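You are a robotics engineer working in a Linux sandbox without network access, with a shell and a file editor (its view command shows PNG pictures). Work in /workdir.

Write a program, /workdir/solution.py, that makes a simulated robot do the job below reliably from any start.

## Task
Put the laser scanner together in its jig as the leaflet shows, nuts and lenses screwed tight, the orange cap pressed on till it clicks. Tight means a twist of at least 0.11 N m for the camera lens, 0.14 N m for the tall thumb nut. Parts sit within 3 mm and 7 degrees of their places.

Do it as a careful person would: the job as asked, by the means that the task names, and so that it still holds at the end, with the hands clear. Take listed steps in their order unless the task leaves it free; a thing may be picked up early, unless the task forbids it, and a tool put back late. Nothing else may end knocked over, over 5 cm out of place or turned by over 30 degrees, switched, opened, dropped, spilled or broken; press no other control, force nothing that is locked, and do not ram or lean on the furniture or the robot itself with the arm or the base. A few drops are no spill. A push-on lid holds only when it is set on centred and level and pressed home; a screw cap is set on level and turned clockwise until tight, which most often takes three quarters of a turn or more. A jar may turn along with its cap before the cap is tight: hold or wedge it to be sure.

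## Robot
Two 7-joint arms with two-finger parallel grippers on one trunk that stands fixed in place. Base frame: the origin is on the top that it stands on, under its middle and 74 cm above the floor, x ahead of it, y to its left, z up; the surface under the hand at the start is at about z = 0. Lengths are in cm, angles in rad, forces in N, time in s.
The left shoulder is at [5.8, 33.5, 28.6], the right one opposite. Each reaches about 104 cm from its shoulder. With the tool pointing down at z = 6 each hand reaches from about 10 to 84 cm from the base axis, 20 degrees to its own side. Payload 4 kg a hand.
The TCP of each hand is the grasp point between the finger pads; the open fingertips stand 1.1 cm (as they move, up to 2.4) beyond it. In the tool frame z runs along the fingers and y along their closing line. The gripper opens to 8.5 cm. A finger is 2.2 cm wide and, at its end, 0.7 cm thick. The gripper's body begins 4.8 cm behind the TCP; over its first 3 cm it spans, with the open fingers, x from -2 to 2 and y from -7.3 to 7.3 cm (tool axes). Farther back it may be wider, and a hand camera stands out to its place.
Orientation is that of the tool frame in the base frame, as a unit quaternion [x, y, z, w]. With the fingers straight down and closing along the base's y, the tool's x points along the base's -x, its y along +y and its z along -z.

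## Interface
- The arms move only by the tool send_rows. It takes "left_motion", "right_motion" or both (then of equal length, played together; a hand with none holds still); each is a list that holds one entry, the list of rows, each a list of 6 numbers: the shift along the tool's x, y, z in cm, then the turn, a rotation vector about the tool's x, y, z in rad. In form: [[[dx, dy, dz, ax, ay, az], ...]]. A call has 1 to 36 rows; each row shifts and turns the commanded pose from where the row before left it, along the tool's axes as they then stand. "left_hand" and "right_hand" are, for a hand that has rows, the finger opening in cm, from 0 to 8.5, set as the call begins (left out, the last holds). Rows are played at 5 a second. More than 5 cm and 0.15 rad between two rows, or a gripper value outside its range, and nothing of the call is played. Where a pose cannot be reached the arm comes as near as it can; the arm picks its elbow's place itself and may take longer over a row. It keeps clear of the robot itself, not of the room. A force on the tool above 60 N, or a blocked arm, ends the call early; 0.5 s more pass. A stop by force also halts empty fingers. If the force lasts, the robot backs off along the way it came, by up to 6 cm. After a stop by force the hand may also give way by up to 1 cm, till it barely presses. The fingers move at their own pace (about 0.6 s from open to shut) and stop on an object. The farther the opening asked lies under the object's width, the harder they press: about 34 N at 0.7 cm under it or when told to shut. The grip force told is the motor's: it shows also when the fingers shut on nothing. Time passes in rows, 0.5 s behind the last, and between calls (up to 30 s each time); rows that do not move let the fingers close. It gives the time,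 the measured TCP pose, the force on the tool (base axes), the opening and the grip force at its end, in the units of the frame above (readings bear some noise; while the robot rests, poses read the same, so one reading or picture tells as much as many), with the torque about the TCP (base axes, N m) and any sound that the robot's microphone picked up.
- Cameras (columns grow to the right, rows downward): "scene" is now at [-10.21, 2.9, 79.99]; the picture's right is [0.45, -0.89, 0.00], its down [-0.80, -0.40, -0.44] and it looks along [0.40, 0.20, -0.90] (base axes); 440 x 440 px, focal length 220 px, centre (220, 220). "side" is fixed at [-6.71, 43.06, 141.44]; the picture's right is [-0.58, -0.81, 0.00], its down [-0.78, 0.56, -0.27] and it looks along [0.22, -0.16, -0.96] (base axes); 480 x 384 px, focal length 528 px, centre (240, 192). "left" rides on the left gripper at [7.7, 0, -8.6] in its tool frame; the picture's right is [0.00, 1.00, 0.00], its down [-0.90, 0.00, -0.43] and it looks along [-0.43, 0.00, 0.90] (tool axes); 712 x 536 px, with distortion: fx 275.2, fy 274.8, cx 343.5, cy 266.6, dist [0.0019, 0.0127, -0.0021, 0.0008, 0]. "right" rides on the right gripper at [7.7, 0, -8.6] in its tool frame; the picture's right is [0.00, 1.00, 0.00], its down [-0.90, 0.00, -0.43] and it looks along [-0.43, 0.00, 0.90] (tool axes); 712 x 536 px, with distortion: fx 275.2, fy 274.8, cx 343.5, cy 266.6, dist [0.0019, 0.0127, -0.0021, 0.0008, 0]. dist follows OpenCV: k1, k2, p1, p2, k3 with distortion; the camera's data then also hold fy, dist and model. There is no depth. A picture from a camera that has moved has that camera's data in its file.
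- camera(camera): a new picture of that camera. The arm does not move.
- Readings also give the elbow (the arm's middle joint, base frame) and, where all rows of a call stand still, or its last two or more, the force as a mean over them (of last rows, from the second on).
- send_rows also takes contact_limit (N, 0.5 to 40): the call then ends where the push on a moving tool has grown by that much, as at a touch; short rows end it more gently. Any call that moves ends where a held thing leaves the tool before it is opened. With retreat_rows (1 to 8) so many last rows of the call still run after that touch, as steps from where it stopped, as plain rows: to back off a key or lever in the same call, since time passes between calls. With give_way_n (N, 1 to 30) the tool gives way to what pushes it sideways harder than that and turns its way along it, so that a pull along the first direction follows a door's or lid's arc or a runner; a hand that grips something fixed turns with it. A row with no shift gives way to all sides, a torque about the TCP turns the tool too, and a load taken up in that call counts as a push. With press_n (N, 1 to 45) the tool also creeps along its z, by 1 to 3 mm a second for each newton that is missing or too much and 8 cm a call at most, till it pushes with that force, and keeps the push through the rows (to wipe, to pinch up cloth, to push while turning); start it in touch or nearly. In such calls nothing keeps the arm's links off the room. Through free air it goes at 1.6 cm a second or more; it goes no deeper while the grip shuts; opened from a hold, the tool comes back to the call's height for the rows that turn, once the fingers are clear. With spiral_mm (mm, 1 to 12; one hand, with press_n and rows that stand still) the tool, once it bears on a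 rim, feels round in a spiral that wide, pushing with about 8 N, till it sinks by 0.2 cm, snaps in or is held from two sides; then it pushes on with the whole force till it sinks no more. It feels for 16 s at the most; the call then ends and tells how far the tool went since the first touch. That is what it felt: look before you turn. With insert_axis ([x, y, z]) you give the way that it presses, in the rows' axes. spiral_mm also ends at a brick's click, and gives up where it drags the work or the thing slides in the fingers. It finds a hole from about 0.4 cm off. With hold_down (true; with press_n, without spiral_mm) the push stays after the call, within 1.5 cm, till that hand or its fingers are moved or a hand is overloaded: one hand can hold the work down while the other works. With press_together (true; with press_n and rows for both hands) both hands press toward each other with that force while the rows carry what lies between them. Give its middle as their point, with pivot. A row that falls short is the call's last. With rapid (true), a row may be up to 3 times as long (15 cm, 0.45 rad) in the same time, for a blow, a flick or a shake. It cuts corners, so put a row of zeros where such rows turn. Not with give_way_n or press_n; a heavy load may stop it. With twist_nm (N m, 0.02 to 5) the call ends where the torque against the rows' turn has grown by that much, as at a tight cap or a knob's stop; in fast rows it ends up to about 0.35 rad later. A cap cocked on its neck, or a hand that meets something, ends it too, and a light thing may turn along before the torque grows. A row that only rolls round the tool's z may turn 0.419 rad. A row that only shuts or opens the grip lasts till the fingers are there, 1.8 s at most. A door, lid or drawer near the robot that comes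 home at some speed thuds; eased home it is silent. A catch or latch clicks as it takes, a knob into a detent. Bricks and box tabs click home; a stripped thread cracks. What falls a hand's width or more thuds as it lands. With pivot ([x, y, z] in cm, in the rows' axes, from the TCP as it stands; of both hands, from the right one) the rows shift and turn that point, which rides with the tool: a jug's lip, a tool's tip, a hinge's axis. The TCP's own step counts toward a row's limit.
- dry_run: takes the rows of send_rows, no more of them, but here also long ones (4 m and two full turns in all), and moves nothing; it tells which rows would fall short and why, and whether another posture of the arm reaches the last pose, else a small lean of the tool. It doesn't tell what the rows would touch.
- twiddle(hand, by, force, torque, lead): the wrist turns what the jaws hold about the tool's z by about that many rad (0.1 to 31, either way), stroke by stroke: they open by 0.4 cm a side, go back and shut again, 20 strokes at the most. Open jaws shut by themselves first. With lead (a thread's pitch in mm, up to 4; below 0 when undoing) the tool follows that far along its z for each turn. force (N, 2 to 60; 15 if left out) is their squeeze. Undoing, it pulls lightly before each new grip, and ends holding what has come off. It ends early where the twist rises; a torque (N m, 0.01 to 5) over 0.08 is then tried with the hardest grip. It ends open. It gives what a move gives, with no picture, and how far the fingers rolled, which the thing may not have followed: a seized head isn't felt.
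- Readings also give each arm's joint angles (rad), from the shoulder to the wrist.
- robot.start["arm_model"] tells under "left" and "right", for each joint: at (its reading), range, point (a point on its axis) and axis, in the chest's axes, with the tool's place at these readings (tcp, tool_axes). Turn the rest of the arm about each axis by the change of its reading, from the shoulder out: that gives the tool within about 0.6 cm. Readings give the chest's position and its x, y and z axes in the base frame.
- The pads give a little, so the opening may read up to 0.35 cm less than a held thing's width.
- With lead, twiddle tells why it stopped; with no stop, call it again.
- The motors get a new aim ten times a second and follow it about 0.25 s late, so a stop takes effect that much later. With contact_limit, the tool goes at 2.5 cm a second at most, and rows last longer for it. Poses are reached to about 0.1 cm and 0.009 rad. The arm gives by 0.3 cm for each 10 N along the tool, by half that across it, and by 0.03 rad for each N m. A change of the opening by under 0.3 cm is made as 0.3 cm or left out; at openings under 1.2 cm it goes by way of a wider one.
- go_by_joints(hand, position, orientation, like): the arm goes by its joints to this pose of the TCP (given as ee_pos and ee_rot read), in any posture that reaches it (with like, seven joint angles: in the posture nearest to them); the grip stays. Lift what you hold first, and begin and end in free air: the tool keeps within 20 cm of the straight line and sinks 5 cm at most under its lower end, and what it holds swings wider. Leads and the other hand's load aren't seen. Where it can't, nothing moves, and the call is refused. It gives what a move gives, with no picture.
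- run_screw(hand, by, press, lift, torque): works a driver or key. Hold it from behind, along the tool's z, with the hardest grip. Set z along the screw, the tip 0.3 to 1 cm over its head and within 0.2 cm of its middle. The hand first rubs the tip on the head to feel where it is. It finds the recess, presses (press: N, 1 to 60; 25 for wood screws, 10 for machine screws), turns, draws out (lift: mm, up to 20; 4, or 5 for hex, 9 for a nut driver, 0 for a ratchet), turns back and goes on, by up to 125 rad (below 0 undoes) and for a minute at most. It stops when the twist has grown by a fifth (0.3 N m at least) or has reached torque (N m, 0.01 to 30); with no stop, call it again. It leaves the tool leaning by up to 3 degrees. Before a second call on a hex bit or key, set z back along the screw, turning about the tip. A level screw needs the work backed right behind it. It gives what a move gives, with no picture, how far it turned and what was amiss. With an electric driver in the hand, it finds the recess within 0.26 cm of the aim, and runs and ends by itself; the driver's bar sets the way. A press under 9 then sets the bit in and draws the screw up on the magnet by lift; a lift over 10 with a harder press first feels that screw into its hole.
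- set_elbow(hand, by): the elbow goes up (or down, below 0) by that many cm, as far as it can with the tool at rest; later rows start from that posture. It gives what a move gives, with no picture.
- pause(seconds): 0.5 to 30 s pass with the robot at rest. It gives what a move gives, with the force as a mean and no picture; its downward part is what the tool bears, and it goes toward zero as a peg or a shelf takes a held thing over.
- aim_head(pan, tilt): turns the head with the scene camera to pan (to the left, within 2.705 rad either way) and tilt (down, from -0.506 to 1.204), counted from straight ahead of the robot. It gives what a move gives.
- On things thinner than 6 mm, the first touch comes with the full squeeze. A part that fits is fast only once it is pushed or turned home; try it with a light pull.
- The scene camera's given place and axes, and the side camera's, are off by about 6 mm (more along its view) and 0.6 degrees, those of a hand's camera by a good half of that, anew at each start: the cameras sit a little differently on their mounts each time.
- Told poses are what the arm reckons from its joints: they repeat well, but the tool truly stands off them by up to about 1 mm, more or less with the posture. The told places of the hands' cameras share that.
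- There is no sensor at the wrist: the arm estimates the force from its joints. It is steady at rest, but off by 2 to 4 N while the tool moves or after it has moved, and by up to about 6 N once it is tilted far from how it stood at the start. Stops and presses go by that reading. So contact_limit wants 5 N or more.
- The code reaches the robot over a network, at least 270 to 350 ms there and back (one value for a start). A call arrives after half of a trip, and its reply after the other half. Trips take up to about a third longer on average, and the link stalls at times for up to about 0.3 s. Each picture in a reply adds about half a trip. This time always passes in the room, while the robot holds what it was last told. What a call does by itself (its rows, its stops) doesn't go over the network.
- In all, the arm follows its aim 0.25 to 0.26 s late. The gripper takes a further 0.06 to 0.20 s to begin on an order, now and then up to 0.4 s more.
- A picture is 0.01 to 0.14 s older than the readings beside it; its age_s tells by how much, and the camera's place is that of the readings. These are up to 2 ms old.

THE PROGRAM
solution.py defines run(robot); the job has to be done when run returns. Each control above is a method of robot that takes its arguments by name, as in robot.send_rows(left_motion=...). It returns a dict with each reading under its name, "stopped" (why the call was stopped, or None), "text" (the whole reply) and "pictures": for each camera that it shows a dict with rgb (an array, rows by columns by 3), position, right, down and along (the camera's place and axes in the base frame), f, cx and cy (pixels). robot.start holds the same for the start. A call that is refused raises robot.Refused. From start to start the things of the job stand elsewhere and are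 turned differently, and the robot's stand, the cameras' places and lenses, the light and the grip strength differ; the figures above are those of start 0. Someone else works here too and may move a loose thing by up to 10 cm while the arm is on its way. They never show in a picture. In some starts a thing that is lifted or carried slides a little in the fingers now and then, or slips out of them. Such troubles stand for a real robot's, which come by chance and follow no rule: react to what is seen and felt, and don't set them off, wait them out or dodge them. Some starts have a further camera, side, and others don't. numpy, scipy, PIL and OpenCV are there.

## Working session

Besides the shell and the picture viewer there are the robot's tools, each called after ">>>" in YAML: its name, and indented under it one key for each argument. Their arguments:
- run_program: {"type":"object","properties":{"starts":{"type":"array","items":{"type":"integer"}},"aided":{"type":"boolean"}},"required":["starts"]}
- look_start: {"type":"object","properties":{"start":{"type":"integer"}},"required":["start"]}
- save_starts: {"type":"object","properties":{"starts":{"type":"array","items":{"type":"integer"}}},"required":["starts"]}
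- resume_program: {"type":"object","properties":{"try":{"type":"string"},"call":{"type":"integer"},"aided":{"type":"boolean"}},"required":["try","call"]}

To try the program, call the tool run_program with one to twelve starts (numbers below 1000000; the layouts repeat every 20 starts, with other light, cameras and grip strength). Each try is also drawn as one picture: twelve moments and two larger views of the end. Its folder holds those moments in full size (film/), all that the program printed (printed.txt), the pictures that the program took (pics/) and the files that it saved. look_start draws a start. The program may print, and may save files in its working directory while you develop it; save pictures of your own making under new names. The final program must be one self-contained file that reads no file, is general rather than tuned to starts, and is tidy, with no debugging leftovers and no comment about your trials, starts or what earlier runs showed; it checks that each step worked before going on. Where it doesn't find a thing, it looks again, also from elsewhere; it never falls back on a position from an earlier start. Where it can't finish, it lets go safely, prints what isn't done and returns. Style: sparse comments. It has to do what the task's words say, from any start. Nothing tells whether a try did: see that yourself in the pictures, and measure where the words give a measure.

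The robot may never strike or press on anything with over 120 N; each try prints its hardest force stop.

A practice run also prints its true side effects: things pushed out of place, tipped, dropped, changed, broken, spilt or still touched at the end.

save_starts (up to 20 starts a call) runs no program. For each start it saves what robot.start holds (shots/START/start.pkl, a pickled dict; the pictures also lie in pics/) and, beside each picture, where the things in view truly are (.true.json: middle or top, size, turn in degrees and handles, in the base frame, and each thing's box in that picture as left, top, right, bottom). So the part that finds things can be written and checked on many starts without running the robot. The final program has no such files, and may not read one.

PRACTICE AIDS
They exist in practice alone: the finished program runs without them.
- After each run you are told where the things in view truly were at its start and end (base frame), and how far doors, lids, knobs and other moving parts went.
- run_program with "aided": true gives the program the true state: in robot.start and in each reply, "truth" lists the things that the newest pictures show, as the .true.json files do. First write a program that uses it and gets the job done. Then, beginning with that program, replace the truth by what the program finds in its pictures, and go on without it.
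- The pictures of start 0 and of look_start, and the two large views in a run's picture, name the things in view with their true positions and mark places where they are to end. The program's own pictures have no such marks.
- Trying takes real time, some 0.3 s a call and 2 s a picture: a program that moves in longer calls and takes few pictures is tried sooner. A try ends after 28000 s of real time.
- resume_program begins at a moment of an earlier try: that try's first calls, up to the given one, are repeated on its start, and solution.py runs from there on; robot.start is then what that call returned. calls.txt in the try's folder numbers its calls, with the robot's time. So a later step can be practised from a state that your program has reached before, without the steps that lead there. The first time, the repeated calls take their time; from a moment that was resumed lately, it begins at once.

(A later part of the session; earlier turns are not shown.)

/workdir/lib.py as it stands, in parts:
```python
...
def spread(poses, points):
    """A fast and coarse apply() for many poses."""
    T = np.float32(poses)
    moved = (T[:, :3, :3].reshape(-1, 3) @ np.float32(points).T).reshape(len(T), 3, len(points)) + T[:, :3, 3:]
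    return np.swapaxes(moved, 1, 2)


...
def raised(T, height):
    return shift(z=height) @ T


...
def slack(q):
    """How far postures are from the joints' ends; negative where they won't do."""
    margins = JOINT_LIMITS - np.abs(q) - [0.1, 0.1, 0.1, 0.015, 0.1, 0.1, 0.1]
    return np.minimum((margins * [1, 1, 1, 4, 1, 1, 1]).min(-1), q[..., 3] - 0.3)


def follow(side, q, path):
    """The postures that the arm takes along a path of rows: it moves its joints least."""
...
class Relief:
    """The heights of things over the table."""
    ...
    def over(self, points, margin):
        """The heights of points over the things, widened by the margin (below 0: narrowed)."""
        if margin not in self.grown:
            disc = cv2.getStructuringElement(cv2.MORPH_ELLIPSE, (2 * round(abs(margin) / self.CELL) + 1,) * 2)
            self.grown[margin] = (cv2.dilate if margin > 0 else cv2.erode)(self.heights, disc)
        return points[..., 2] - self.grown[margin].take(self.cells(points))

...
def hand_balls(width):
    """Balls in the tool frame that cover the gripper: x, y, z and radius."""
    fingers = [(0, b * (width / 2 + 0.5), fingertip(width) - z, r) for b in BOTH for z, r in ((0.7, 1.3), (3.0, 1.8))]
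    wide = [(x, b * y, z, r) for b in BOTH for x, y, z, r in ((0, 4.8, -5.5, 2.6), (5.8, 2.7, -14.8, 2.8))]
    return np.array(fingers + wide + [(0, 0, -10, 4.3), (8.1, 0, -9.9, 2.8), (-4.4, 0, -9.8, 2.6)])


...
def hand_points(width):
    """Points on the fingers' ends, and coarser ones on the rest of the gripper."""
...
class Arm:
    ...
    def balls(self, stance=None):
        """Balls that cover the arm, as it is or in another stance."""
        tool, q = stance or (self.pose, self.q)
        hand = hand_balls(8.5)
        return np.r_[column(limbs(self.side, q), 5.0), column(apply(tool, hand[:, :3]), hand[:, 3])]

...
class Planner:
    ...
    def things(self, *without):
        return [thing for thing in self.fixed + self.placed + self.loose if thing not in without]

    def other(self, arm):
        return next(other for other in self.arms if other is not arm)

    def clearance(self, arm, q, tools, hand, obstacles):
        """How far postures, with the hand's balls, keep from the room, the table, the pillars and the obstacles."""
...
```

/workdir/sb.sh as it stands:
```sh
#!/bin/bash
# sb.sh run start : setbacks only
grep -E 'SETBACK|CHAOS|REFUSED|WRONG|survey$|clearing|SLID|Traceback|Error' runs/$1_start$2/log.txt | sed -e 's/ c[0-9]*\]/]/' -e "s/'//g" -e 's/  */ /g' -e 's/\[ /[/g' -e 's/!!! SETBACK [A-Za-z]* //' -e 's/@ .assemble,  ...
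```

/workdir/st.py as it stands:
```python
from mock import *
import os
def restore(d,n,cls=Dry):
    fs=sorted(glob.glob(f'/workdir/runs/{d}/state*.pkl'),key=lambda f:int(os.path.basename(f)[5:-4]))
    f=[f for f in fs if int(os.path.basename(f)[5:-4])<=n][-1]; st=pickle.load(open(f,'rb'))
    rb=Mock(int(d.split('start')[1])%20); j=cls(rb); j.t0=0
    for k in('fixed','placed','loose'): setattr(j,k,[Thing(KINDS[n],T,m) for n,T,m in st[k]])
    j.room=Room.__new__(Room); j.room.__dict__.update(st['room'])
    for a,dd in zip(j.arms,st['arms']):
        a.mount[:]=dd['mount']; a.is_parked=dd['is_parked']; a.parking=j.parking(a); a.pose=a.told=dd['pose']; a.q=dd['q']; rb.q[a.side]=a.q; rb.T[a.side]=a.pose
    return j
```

```bash
cd /workdir && cat > t55.py <<'E'
from st import *
j=restore('018_start211',294); arm=j.arms[1]
print(j.room.far,j.room.right,j.room.left,j.room.leaflet,arm.q,slack(arm.q),arm.pose)
for w in (3.2,8.5):
    tools=raised(arm.pose,np.arange(0,25,1.5)); q=np.r_[[arm.q],follow(arm.side,arm.q,tools[1:])]
    points=np.concatenate(hand_points(w))[::3]
    print(w,'room',j.clearance(arm,q,tools,hand_balls(w),j.other(arm).balls()))
    print('over',Relief(j.things()).over(spread(tools,points),1.6).min(-1)); print('ease',slack(q))
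print(q)
E
python t55.py
```

```text
70 -67 70 [48.5  1.   0. ] [ 0.36  1.04 -0.09  2.5  -1.3  -1.2  -0.42] 0.03999999999999965 [[  0.24  -0.88   0.42  40.71]
 [ -0.44  -0.48  -0.76 -46.36]
 [  0.87  -0.    -0.5    5.72]
 [  0.     0.     0.     1.  ]]
3.2 room [ 5.04  6.48  7.98  9.48 10.98 10.62  9.82  9.18  8.7   8.38  9.48 11.56 12.88 13.35 14.87 16.31 16.11]
over [ 1.26  2.76  4.26  5.76  7.26  8.76 10.26 11.76 13.26 14.76 16.26 17.76 19.26 20.76 22.26 23.76 25.26]
ease [ 0.04 -0.01 -0.05 -0.08 -0.09 -0.1  -0.09 -0.08 -0.05 -0.    0.05  0.11  0.18  0.26  0.35  0.45  0.56]
8.5 room [ 5.04  6.48  7.98  9.48 10.98 10.62  9.82  9.18  8.7   8.38  9.48 11.56 12.88 13.35 14.87 16.31 16.11]
over [ 0.77  2.27  3.77  5.27  6.77  8.27  9.77 11.27 12.77 14.27 15.77 17.27 18.77 20.27 21.77 23.27 24.77]
ease [ 0.04 -0.01 -0.05 -0.08 -0.09 -0.1  -0.09 -0.08 -0.05 -0.    0.05  0.11  0.18  0.26  0.35  0.45  0.56]
[[ 0.36  1.04 -0.09  2.5  -1.3  -1.2  -0.42]
 [ 0.37  0.98 -0.09  2.52 -1.33 -1.18 -0.38]
 [ 0.37  0.93 -0.09  2.53 -1.35 -1.17 -0.33]
 [ 0.36  0.87 -0.09  2.53 -1.37 -1.16 -0.27]
 [ 0.36  0.81 -0.09  2.54 -1.4  -1.14 -0.21]
 [ 0.36  0.74 -0.09  2.54 -1.43 -1.13 -0.15]
 [ 0.36  0.68 -0.09  2.54 -1.47 -1.12 -0.08]
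 [ 0.36  0.62 -0.1   2.53 -1.5  -1.11 -0.  ]
 [ 0.36  0.55 -0.1   2.53 -1.54 -1.1   0.07]
 [ 0.36  0.49 -0.1   2.52 -1.58 -1.09  0.15]
 [ 0.36  0.43 -0.1   2.5  -1.62 -1.09  0.24]
 [ 0.35  0.38 -0.1   2.49 -1.66 -1.09  0.32]
 [ 0.35  0.32 -0.1   2.47 -1.7  -1.1   0.4 ]
 [ 0.35  0.27 -0.1   2.45 -1.74 -1.1   0.48]
 [ 0.34  0.22 -0.11  2.43 -1.78 -1.11  0.56]
 [ 0.34  0.17 -0.11  2.4  -1.81 -1.12  0.64]
 [ 0.34  0.13 -0.11  2.38 -1.84 -1.14  0.71]]
```

```bash
cd /workdir && for s in 200 201 205 207 212 214 215 217; do echo "--- $s"; ./sb.sh 018 $s 110 | grep -v "_drop\]$\|_hovered, _\|slipped out @ carry, insert, hover, travel, fly, _swing, _drop"; grep -h "\] *sight \|jig support" runs/018_start$s/log.txt | awk '{ if ($4=="jig") print "support", $6,$7,$8; }' ; done
```

```text
--- 200
[190 t447] REFUSED go_by_joints it found no way there; nothing moved
[254 t580] CHAOS drop camera way [42.89 16.74 7.49]
[320 t731] the camera slipped out @ carry, insert, hover, travel, fly, move, rows, call]
[376 t858] REFUSED go_by_joints it found no way there; nothing moved
[446 t1000] held SLID moved [-0.05 -0. 0.76] [0. -0. -0.] cover [33.08 23.27 6.6 ] tilt 0 | true tilt 0 err [-
[526 t1173] REFUSED go_by_joints it found no way there; nothing moved
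[573 t1324] the nut doesnt draw tight @ carry, screw]
[664 t1871] CHAOS drop ring near [40.45 22.04 11.55]
support [3436.91 5258.89] 
--- 201
[150 t376] CHAOS drop battery near [27.69 20.45 9. ]
[275 t619] CHAOS drop camera hover [17.72 23.71 7.95]
[337 t738] the jig cant be made out @ carry, insert, align]
[426 t1109] the fingers missed the nut @ carry, pick]
[515 t1473] CHAOS drop ring hover [17.71 23.76 9.55]
[599 t1631] CHAOS drop lens near [32.8 26.82 12.75]
support [3452.2 5213.17] 
--- 205
[63 t189] CHAOS drop shell near [36.12 23.71 9.9 ]
[127 t326] CHAOS drop card hover [37.35 21.78 7. ]
[447 t1300] CHAOS drop ring hover [37.45 29.26 9.55]
support [3400.66 4827.62] 
--- 207
[125 t308] CHAOS drop battery near [24.85 18.95 9. ]
[266 t615] CHAOS drop camera hover [16.41 15.55 7.95]
[328 t730] CHAOS drop camera near [30.19 19.29 9.95]
[454 t1160] CHAOS drop nut hover [26.41 18.01 10.65]
[514 t1475] CHAOS drop ring near [15.96 12.5 11.55]
[637 t1726] CHAOS drop lens way [15.62 10.26 9.78]
[685 t1851] REFUSED go_by_joints it found no way there; nothing moved
[688 t1854] REFUSED go_by_joints it found no way there; nothing moved
[697 t1870] REFUSED go_by_joints it found no way there; nothing moved
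[698 t1872] the lens slipped out @ carry, set_down, travel, fly, _swing, swing, _swing, swing, call]
[811 t2201] held SLID moved [-0.01 -0.01 1.01] [0. 0. -0.] lens [30.37 18.88 8.02] tilt 0 | true tilt 2 err [0
support [3133.84 5289.86] 
--- 212
[63 t195] CHAOS drop shell near [29.59 26.39 9.9 ]
[118 t307] the card slipped out @ carry, pick, move, rows, call]
[192 t460] the battery slipped out @ carry, insert, hover, travel, fly, _swing, swing, call]
[331 t744] CHAOS drop camera near [32.45 30.96 9.95]
[418 t940] CHAOS drop camera hover [23.59 22.99 7.95]
[476 t1072] CHAOS drop cover hover [29.29 26.99 9. ]
[582 t1289] CHAOS drop nut hover [32.03 28.89 10.65]
[639 t1618] CHAOS drop nut hover [26.9 25.26 10.65]
[776 t2105] CHAOS drop cap hover [29.5 27.05 9.8 ]
[845 t2312] the lens doesnt draw tight @ carry, screw]
[902 t2527] REFUSED go_by_joints it found no way there; nothing moved
[943 t2607] CHAOS drop lens near [25.16 23.25 12.75]
[958 t2636] survey
[1017 t2776] REFUSED go_by_joints it found no way there; nothing moved
support [3093.16 4788.85] 
--- 214
[59 t180] CHAOS drop shell way [38.17 18.5 7.74]
[118 t312] CHAOS drop card near [30.44 6.26 9. ]
[346 t748] REFUSED go_by_joints it found no way there; nothing moved
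[352 t758] the nut slipped out @ carry, set_down, travel, fly, _swing, swing, _swing, swing, call]
[397 t861] REFUSED go_by_joints it found no way there; nothing moved
[553 t1515] CHAOS drop cap near [33.12 11.88 11.8 ]
[568 t1539] the cap cant be got at @ carry, clearing]
[574 t1556] the cap cant be got at @ carry, clearing]
[574 t1556] survey
[634 t1706] REFUSED go_by_joints it found no way there; nothing moved
support [3238.88 5172.18] 
--- 215
[61 t180] CHAOS drop shell way [39.51 22.41 16.06]
[205 t442] REFUSED go_by_joints it found no way there; nothing moved
[221 t470] CHAOS drop laser hover [35.63 19.03 8. ]
[372 t764] CHAOS drop nut near [39.41 21.4 12.65]
[465 t1145] survey
[536 t1463] CHAOS drop ring near [39.08 22.08 11.55]
support [3361.58 5220.34] 
--- 217
[93 t244] CHAOS drop card way [28.5 11.5 10.5]
[116 t291] the card slipped out @ carry, pick, move, rows, call]
[357 t777] CHAOS drop cover hover [27.08 6.19 9. ]
[414 t888] CHAOS drop nut near [24.11 4.56 12.65]
[460 t1167] survey
support [3541.31 5051.88] 
```

```bash
cd /workdir && ls && wc -l src/*.py && cat src/g_plan.py
```

```text
__pycache__
all_truth.txt
base.py
build.py
cache
data.py
dev_bot.py
dev_card.py
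dev_e1.py
dev_e2.py
dev_e3.py
dev_hook.py
dev_survey.py
dims.py
ev.py
kin0.py
lg.sh
lib.py
mock.py
o.txt
o1.txt
o2.txt
par.sh
pics
runs
sb.sh
shots
solution.py
src
src_v014
src_v015
src_v017
st.py
start0
t1.py
t10.py
t11.py
t12.out
t12.py
t13.py
t14.py
t15.py
t16.py
t17.py
t18.py
t19.py
t2.py
t20.py
t21.py
t22.py
t23.py
t24.py
t25.py
t26.py
t27.py
t28.py
t3.py
t30.py
t31.py
t32.py
t33.py
t34.py
t35.py
t36.py
t37.py
t38.py
t39.py
t4.py
t40.py
t41.py
t42.py
t43.py
t44.py
t45.py
t46.py
t47.py
t48.py
t49.py
t5.py
t50.py
t51.py
t52.py
t53.py
t54.py
t55.py
t6.py
t7.py
t8.py
t9.py
v
vis.py
  130 src/a_geometry.py
   75 src/b_arm.py
  140 src/c_shapes.py
  159 src/d_parts.py
  419 src/e_vision.py
  180 src/f_room.py
  309 src/g_plan.py
  491 src/h_job.py
 1903 total


# ---------------------------------------------------------------- planning

class Grip:
    """The tool poses, in a kind's frame, at which the pads close along the y of the axes on two opposite patches."""

    def __init__(self, name, width, span, z0, z1, axes=np.eye(4)):
        self.kind, self.width, self.axes = KINDS[name], width, axes
        leans = np.arange(-180, 180, 7.5) if self.kind.faces[0] < 1 else np.arange(-45, 46, 7.5)
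        lean, across, depth = grid(np.radians(leans), np.arange(-3, 4) * 0.28, np.arange(-0.3, 1.5, 0.13))
        tip, middle = fingertip(width), self.axes @ shift(z=(z0 + z1 - self.kind.shape.height) / 2)
        tools = middle @ turn("y", lean) @ DOWN @ shift(across, 0, depth - tip)

        def on_pad(points):
            x, _, z = np.moveaxis(spread(inv(tools), points), -1, 0)
            return x, z, np.minimum(1.1 - np.abs(x), tip - z)

        u, v = grid(np.linspace(-span, span, 7 if span else 1), np.linspace(z0 - z1, z1 - z0, 17) / 2)
        x, z, bite = on_pad(apply(middle, np.c_[u, 0 * u, v]))
        extent = np.hypot(*[np.maximum(np.where(bite > 0.1, a, -9).max(1) - np.where(bite > 0.1, a, 9).min(1), 0) for a in (x, z)])
        wider = self.kind.hull[np.abs(self.kind.hull @ self.axes[:3, 1]) > width / 2 + 0.1]
        enough = bite.max(1) > 0.08 if min(2 * span or 1, z1 - z0) < 0.35 else (extent > 0.45) & (bite.max(1) > 0.3)
        good = enough & (on_pad(wider)[2] < -0.2).all(1)
        self.tools, self.lean, self.across = tools[good], lean[good], across[good]
        self.cost = 0.6 / np.maximum(extent[good], 0.2) + 0.3 / bite.max(1)[good] + 0.15 * np.abs(self.across)
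        self.tips = self.tools[:, 2, 3] - tip + self.kind.shape.height / 2
        self.turns = self.kind.alikes if self.kind.spin else turn("z", np.arange(24) * PI / 12)

    def rests(self):
        """The faces that the kind can be set down on with the jaws level, with the holds that allow it and their costs."""
        found = []
        for T in turn("y", np.arange(4) * PI / 2) @ inv(self.axes):
            face = raised(T, -apply(T, self.kind.skin[:, :3])[:, 2].min())
            tools = face @ self.tools
            cost = self.cost + 3 * self.overhang(tools) + tilt_of(tools @ DOWN) ** 2 + tilt_of(face)
            cost += finger_cost(raised(tools, np.minimum(self.overhang(tools), 0.55)), self.width, self.width + 1.4, FLAT)
            if face[2, 3] < 2.6:
                found.append((face, self.tools[np.isfinite(cost)], cost[np.isfinite(cost)]))
        return found

    def overhang(self, tools):
        """By how much these tool poses have to be raised for the fingertips to clear the table."""
        return np.maximum(0.15 - spread(tools, hand_points(self.width + 1.4)[0])[..., 2].min(-1), 0)


def rank(T):
    """0 for upright, 1 for lying and 2 for upside down."""
    return round(tilt_of(T) / (PI / 2))


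ENDWISE, TOP_TO_FOOT = turn("z", PI / 2), turn("x", PI / 2)
GRIPS = [
    Grip("shell", 5.8, 1.6, 0, 1.33), Grip("shell", 5.8, 1.6, 0, 1.33, turn("z", PI)), Grip("cover", 5.8, 1.6, 0, 2.2),
    Grip("card", 0.3, 1.6, 0.8, 2.5), Grip("card", 7.6, 0.15, 1.5, 2.5, ENDWISE), Grip("card", 2.5, 1.6, 1.1, 1.4, TOP_TO_FOOT),
    Grip("battery", 1.0, 1.6, 0.4, 2.5), Grip("battery", 7.0, 0.5, 0, 2.5, ENDWISE), Grip("battery", 2.5, 1.6, 0.75, 1.75, TOP_TO_FOOT),
    Grip("laser", 1.22, 0, 2.55, 4.2), Grip("laser", 1.8, 0, 0, 2.55), Grip("camera", 3.0, 1.5, 0, 2.55),
    Grip("nut", 2.2, 0, 1.15, 2.3), Grip("ring", 4.2, 0, 0, 0.9), Grip("cap", 2.1, 0, 0, 1.4), Grip("lens", 2.8, 0, 0.82, 3.3),
    *[Grip(name, height, 0.4, height / 2 - 0.4, height / 2 + 0.4, TOP_TO_FOOT)
      for name in ("laser", "camera", "nut", "cap", "lens") for height in [SHAPES[name].height]]]

# Thread length and pitch, the torque to ask for, and how high over the part's foot the fingers sweep clear.
Thread = namedtuple("Thread", "length pitch torque tips")
THREADS = {"nut": Thread(0.7, 0.1, 0.26, 1.25), "lens": Thread(0.35, 0.125, 0.24, 2.1)}

Move = namedtuple("Move", "cost arm grip hold pick play outcome")
Stance = namedtuple("Stance", "tool q")
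RELEASE, STANDOFF = 0.8, 6.0
FLAT = Relief([])


def finger_cost(tools, width, opening, relief):
    """The cost of how near the gripper comes to the things; infinite where it would touch them."""
    cost, index = np.full(len(tools), np.inf), np.flatnonzero(tools[:, 2, 2] < -0.5)
    (shut, _), (wide, body) = hand_points(width), hand_points(min(opening, 8.5))
    fingers = np.r_[shut, wide]
    for points, margin, least in ((shut[shut[:, 2] > fingertip(width) - 0.01], 0.2, 0.09), (fingers, 0.2, 0.09), (body, 0.6, 0.5)):
        if len(index):
            over = np.concatenate([relief.over(spread(part, points), margin).min(-1)
                                   for part in np.array_split(tools[index], len(index) // 500 + 1)])
            cost[index] = np.where(over > least, 0.06 / np.clip(over, 0.01, 0.4) if points is not body else
                                   cost[index] + 0.5 / np.clip(over, 0.01, 2), np.inf)
            index = index[over > least]
    for margin in (0.4, 0.8) if len(index) else ():
        cost[index] += 0.35 * (relief.over(spread(tools[index], fingers[::3]), margin).min(-1) < 0.05)
    return cost


class Planner:
    """Works out postures, ways and grasps among the things that are known."""

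    def __init__(self, arms):
        self.arms, self.room, self.fixed, self.placed, self.loose = arms, None, [], [], []

    def things(self, *without):
        return [thing for thing in self.fixed + self.placed + self.loose if thing not in without]

    def other(self, arm):
        return next(other for other in self.arms if other is not arm)

    def clearance(self, arm, q, tools, hand, obstacles):
        """How far postures, with the hand's balls, keep from the room, the table, the pillars and the obstacles."""
        points = np.concatenate([limbs(arm.side, q), apply(tools, hand[:, :3])], 1)
        count = points.shape[1] - len(hand)
        distance = np.minimum(self.room.distance(points), to_segment(points, PILLARS[self.other(arm).side]) - 5)
        distance[:, 6:] = np.minimum(distance[:, 6:], to_segment(points[:, 6:], PILLARS[arm.side]) - 6)
        distance[:, :count] = np.minimum(distance[:, :count], points[:, :count, 2] - 3)
        for *centre, radius in obstacles:
            distance = np.minimum(distance, norm(points - centre) - radius - 2)
        return (distance - np.r_[np.full(count, 4.8), hand[:, 3]]).min(1)

    def postures(self, arm, tools, width, obstacles=None):
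        """For each row of tool poses the best postures of one swivel, and their cost. The other arm counts as parked."""
        if obstacles is None:
            obstacles = self.other(arm).balls(self.other(arm).parking)
        best, cost = np.zeros(tools.shape[:2] + (7,)), np.full(len(tools), np.inf)
        for swivel in (0, 0.35, -0.35, 0.7, -0.7):
            index = np.flatnonzero(cost > 0.6 + abs(swivel))
            q = inverse(arm.side, tools[index], swivel)
            good = (slack(q) > 0).all(1) & (np.ptp(q, axis=1).max(-1) < 1.5)
            index, q = index[good], q[good]
            if len(index):
                free = self.clearance(arm, q.reshape(-1, 7), tools[index].reshape(-1, 4, 4), hand_balls(width), obstacles).reshape(len(q), -1)
                new = (1.2 * abs(swivel) + 2 * np.maximum(0.3 - slack(q), 0) + 0.05 * q[..., 6] ** 2 + 0.25 * np.maximum(5 - free, 0)
                       + 3 * np.maximum(0.3 - np.abs(q[..., 5]), 0) * np.abs(q[..., 4]) + np.where(free > 0.8, 0, np.inf)).max(1)
                better = new < cost[index]
                best[index[better]], cost[index[better]] = q[better], new[better]
        return best, cost

    def accesses(self, arm, tools, width):
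        """Postures and costs for tool poses that are also to be left backwards and upwards."""
        q, cost = self.postures(arm, np.stack([tools, tools @ shift(z=-STANDOFF), raised(tools, STANDOFF / 2),
                                               raised(tools, STANDOFF + 1)], 1), width)
        return q[:, 0], cost

    def route(self, arm, goal):
        """Straight up, over by the joints, straight down. Returns the stances from the first top to the last."""
        relief, obstacles, hand = Relief(self.things()), self.other(arm).balls(), hand_balls(arm.width)
        points = np.concatenate(hand_points(round(arm.width, 1)))[::3]
        if arm.held:
            load = apply(arm.held.T, arm.held.kind.hull)
            points, hand = np.r_[points, load], np.r_[hand, column(load[::8], 0.5)]

        def margins(q, tools):
            return self.clearance(arm, q, tools, hand, obstacles), relief.over(spread(tools, points), 1.6).min(-1), slack(q)

        nodes, lifts = [], []
        for tool, q in Stance(arm.pose, arm.q), goal:
            tools = raised(tool, np.arange(0, 25, 1.5))
            q = np.r_[[q], follow(arm.side, q, tools[1:])]
            room, over, ease = margins(q, tools)
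            safe = np.cumprod((room > min(0.5, room[0] - 0.2)) & (ease > min(-0.04, ease[0] - 0.02))) * (over > 2.3)
            index = np.flatnonzero(safe)[::2]
            nodes += map(Stance, tools[index], q[index])
            lifts.append(index * 1.5)
        starts, ends = np.arange(len(lifts[0])), len(lifts[0]) + np.arange(len(lifts[1]))
        verdicts = {}
        for scatter in (0, 0.25, 0.5, 0.9) if len(starts) and len(ends) else ():
            if scatter:
                a, b = (np.array([nodes[i].q for i in RNG.choice(group, 300)]) for group in (starts, ends))
                q = a + (b - a) * RNG.uniform(-0.5, 1.5, (300, 1)).clip(0, 1) + RNG.normal(0, scatter, (300, 7)) * [1, 0.5, 1, 1, 1, 1, 1]
                tools = forward(arm.side, q)[7]
                room, over, ease = margins(q, tools)
                good = (room > 2.5) & (over > 3) & (ease > 0.05) & (tools[:, 2, 2] < -0.3)
                nodes += list(map(Stance, tools[good], q[good]))[:50]
            q = np.array([node.q for node in nodes])
            graph = np.zeros((len(q) + 2,) * 2)
            graph[2:, 2:] = 1 + 3 * np.abs(q[:, None] - q).max(-1) + norm(q[:, None] - q)
            graph[0, 2 + starts], graph[2 + ends, 1] = 0.1 + 0.15 * lifts[0], 0.1 + 0.15 * lifts[1]
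            for _ in range(120):
                for (i, j), free in verdicts.items():
                    graph[2 + i, 2 + j] *= free
                before, way = dijkstra(graph, indices=0, return_predecessors=True)[1], []
                while before[way[0] + 2 if way else 1] > 0:
                    way.insert(0, before[way[0] + 2 if way else 1] - 2)
                for i, j in set(zip(way, way[1:])) - set(verdicts):
                    path = np.linspace(q[i], q[j], 4 + int(15 * np.abs(q[j] - q[i]).max()))
                    room, over, _ = margins(path, forward(arm.side, path)[7])
                    verdicts[i, j] = over.min() > 2 and room.min() > min(2, room[0] - 0.2, room[-1] - 0.2)
                if not way:
                    break
                if all(verdicts[leg] for leg in zip(way, way[1:])):
                    legs = np.concatenate([np.linspace(q[i], q[j], int(np.abs(q[j] - q[i])[:6].max() / 1.2) + 2)[1:]
                                           for i, j in zip(way, way[1:])])[:-1]
                    return [nodes[way[0]], *map(Stance, forward(arm.side, legs)[7], legs), nodes[way[-1]]]
        raise Setback(f"there is no free way for the {arm.side} arm")

    def parking(self, arm):
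        """A stance at the arm's own side of the table."""
        x, y, z, yaw = grid([14, 22, 30, 36], np.arange(36, 70, 4), [22, 28], PI + np.arange(-3, 4) * 0.5)
        tools = flat(x, y * SIDES[arm.side], z, yaw) @ DOWN
        q, cost = self.postures(arm, tools[:, None], 8.5, [])
        best = (cost - 0.06 * np.minimum(y, 56) + 0.01 * x).argmin()
        return Stance(tools[best], q[best, 0])

    def vantage(self, arm, aim, eyes, yaw=None):
        """The cost and the stances of one tool orientation that put the camera at these places around the aim."""
        yaws, pitch, roll, scale = grid(np.arange(16) * PI / 8, [0, 0.3, -0.3, 0.55, -0.55], [0, 0.3, -0.3, 0.55, -0.55], [1, 1.3])
        R = (turn("z", yaws) @ DOWN @ turn("y", pitch) @ turn("x", roll))[:, None, :3, :3]
        offsets = scale[:, None, None] * np.multiply(eyes, [1, 1, -1]) - MOUNT[:3, 3]
        tools = pose(R, aim + (R @ offsets[..., None])[..., 0])
        q, cost = self.postures(arm, tools, 8.5)
        over = Relief(self.things()).over(spread(tools.reshape(-1, 4, 4), np.concatenate(hand_points(8.5))[::4]), 1.6)
        cost[(over.reshape(len(R), -1).min(1) < 2.5) | (tools[..., 2, 3].min(1) < 8.5)] = np.inf
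        cost += 0.25 * np.abs(q[:, 0] - arm.q).max(1) + 1.5 * np.hypot(pitch, roll) + 4 * (scale - 1) + RNG.uniform(0, 0.15, len(R))
        best = (cost + (0 if yaw is None else 2 * np.abs(wrap(yaws - yaw)))).argmin()
        return cost[best], list(map(Stance, tools[best], q[best]))

    def reaches(self, arms, grip, holds, frames, opening, relief):
        """For each arm the costs and postures of the holds (rows) on a thing in each of the frames (columns)."""
        tools = frames @ holds[:, None]
        fingers = finger_cost(tools.reshape(-1, 4, 4), grip.width, opening, relief).reshape(tools.shape[:2])
        leans = np.unique(holds[:, :3, 2].round(3) + 0, axis=0, return_inverse=True)[1].ravel()
        rows, columns = np.nonzero(np.isfinite(fingers))
        _, sample, group = np.unique(leans[rows] * len(frames) + columns, return_index=True, return_inverse=True)
        for arm in arms:
            q, cost = np.zeros(fingers.shape + (7,)), fingers.copy()
            postures, strain = self.accesses(arm, tools[rows[sample], columns[sample]], opening)
            q[rows, columns] = postures[group]
            cost[rows, columns] += (strain + RNG.uniform(0, 0.1, len(strain)))[group]
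            yield cost, Stance(tools, q)

    def seatings(self, kind, seat):
        """For each grip and arm the holds with which the kind can be put in its seat, and their costs."""
        relief, found = Relief(self.fixed + self.placed), []
        for grip in (grip for grip in GRIPS if grip.kind is kind):
            fit = np.abs(grip.lean) < (0.95 if grip.width > 7.5 else 0.55)
            if kind.name in (*THREADS, "cap"):
                fit = (grip.lean == 0) & (grip.across == 0) & (grip.tips > (THREADS[kind.name].tips if kind.name in THREADS else 0.4))
            holds, cost = grip.tools[fit], (grip.cost + 2 * np.abs(grip.lean) + 0.5 * np.abs(grip.across) + 1.5 * (grip.width > 6))[fit]
            frames = seat @ grip.turns[grip.turns[:, 2, 2] > 0][::1 if kind.spin else 2]
            for arm, (strain, _) in zip(self.arms, self.reaches(self.arms, grip, holds, frames, grip.width + RELEASE, relief)):
                total = cost + strain.min(1)
                if np.isfinite(total).any():
                    found.append((grip, [arm], holds[np.isfinite(total)], total[np.isfinite(total)]))
        return found

    def picks(self, thing, grip, arms, holds, costs, play, relief):
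        """For each arm and lean the best move that picks the thing up with one of the holds."""
        frames, moves = thing.T @ grip.turns, {}
        if not thing.kind.spin:
            frames = thing.T @ turn("z", np.arctan2(thing.T[2, 1], thing.T[2, 0])) @ grip.turns
            frames = frames[np.abs(frames[:, 2, 1]) < 0.3]
        for arm, (strain, picks) in zip(arms, self.reaches(arms, grip, holds, frames, grip.width + play, relief)):
            total = costs[:, None] + strain + tilt_of(picks.tool @ DOWN) ** 2 + np.abs(frames[:, 2, 1])
            total += 3 * (frames[:, :3, 2] @ thing.T[:3, 2] < 0) + 0.3 * arm.is_parked
            for row in np.argsort(total.min(1))[:np.isfinite(total).any(1).sum()]:
                best = row, total[row].argmin()
                moves.setdefault((arm, *holds[row, :3, 2].round(3)),
                                 Move(total[best], arm, grip, holds[row], Stance(picks.tool[best], picks.q[best]), play, None))
        return list(moves.values())

    def spot(self, arm, grip, hold, face, start, relief, takers):
        """The cost and stance of the best place in the open to set a thing down, within the takers' reach."""
        room, count = self.room, 2500
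        goals = flat(RNG.uniform(10, room.far - 20, count), RNG.uniform(room.right + 9, room.left - 12, count), 0,
                     RNG.uniform(-PI, PI, count)) @ face
        hull = spread(goals, grip.kind.hull[::3]) * [1, 1, 0]
        crowding = sum(relief.over(hull, margin).min(-1) < -0.05 for margin in (1.6, 3.0, 5.0))
        ranges = [norm((goals[:, :3, 3] - shoulder(taker.side))[:, :2]) for taker in takers]
        cost = (0.7 * crowding + 0.015 * norm(goals[:, :3, 3] - start) + 0.15 * np.abs(np.clip(goals[:, 0, 3], 24, room.far - 32) - goals[:, 0, 3])
                + 0.15 * np.maximum(np.abs(np.array(ranges) - 52) - 10, 0).min(0))
        index = np.argsort(cost)
        index = index[((crowding < 3) & room.is_bare(hull).all(-1))[index]][:250]
        tools = raised(goals[index] @ hold, grip.overhang((face @ hold)[None])[0])
        q, strain = self.accesses(arm, tools, grip.width + 1.4)
        cost = cost[index] + strain + finger_cost(tools, grip.width, grip.width + 1.4, relief)
        if not np.isfinite(cost).any():
            return np.inf, None
        return cost.min(), Stance(tools[cost.argmin()], q[cost.argmin()])

    def detours(self, thing, relief, play, takers, worst):
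        """Moves that set the thing down in the open, on a face of that rank or better."""
        moves = []
        for grip in (grip for grip in GRIPS if grip.kind is thing.kind):
            for face, holds, costs in grip.rests:
                if rank(face) <= min(worst, rank(thing.T)):
                    moves += [(move, face) for move in self.picks(thing, grip, self.arms, holds, costs, play, relief)]
        for move, face in sorted(moves, key=lambda pair: pair[0].cost)[:6]:
            _, stance = self.spot(move.arm, move.grip, move.hold, face, thing.place, relief, takers)
            if stance:
                yield move._replace(outcome=stance)

    def plan(self, thing, seat):
        """The first move on the way to the seat: straight there, or by way of the table."""
        relief, seatings = Relief(self.things(thing)), self.seatings(thing.kind, seat)
        takers = [arms[0] for _, arms, _, _ in seatings]

        def first(thing, stops, play):
            if not stops:
                moves = [move for way in seatings for move in self.picks(thing, *way, play, relief)]
                return min(moves, key=lambda move: move.cost, default=None)
            for move in self.detours(thing, relief, play, takers, stops - 1):
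                if first(Thing(thing.kind, FLAT.rested(thing.kind, (move.outcome.tool @ inv(move.hold))[None])[0]), stops - 1, 1.4):
                    return move

        for stops, play in ((0, 1.4), (0, 0.8), (1, 1.4), (1, 0.8), (2, 1.4), (2, 0.8), (3, 0.8)) if seatings else ():
            move = first(thing, stops, play)
            if move:
                return move

    def clearing(self, thing):
        """A neighbour that may be in the thing's way, and a move that takes it into the open."""
        gaps = {other: separation(thing, other) for other in self.loose if other is not thing}
        for other in sorted((other for other in gaps if gaps[other] < 4), key=gaps.get):
            for move in self.detours(other, Relief(self.things(other)), 0.8, self.arms, 2):
                return other, move
        raise Setback(f"the {thing.kind.name} can't be got at")
```

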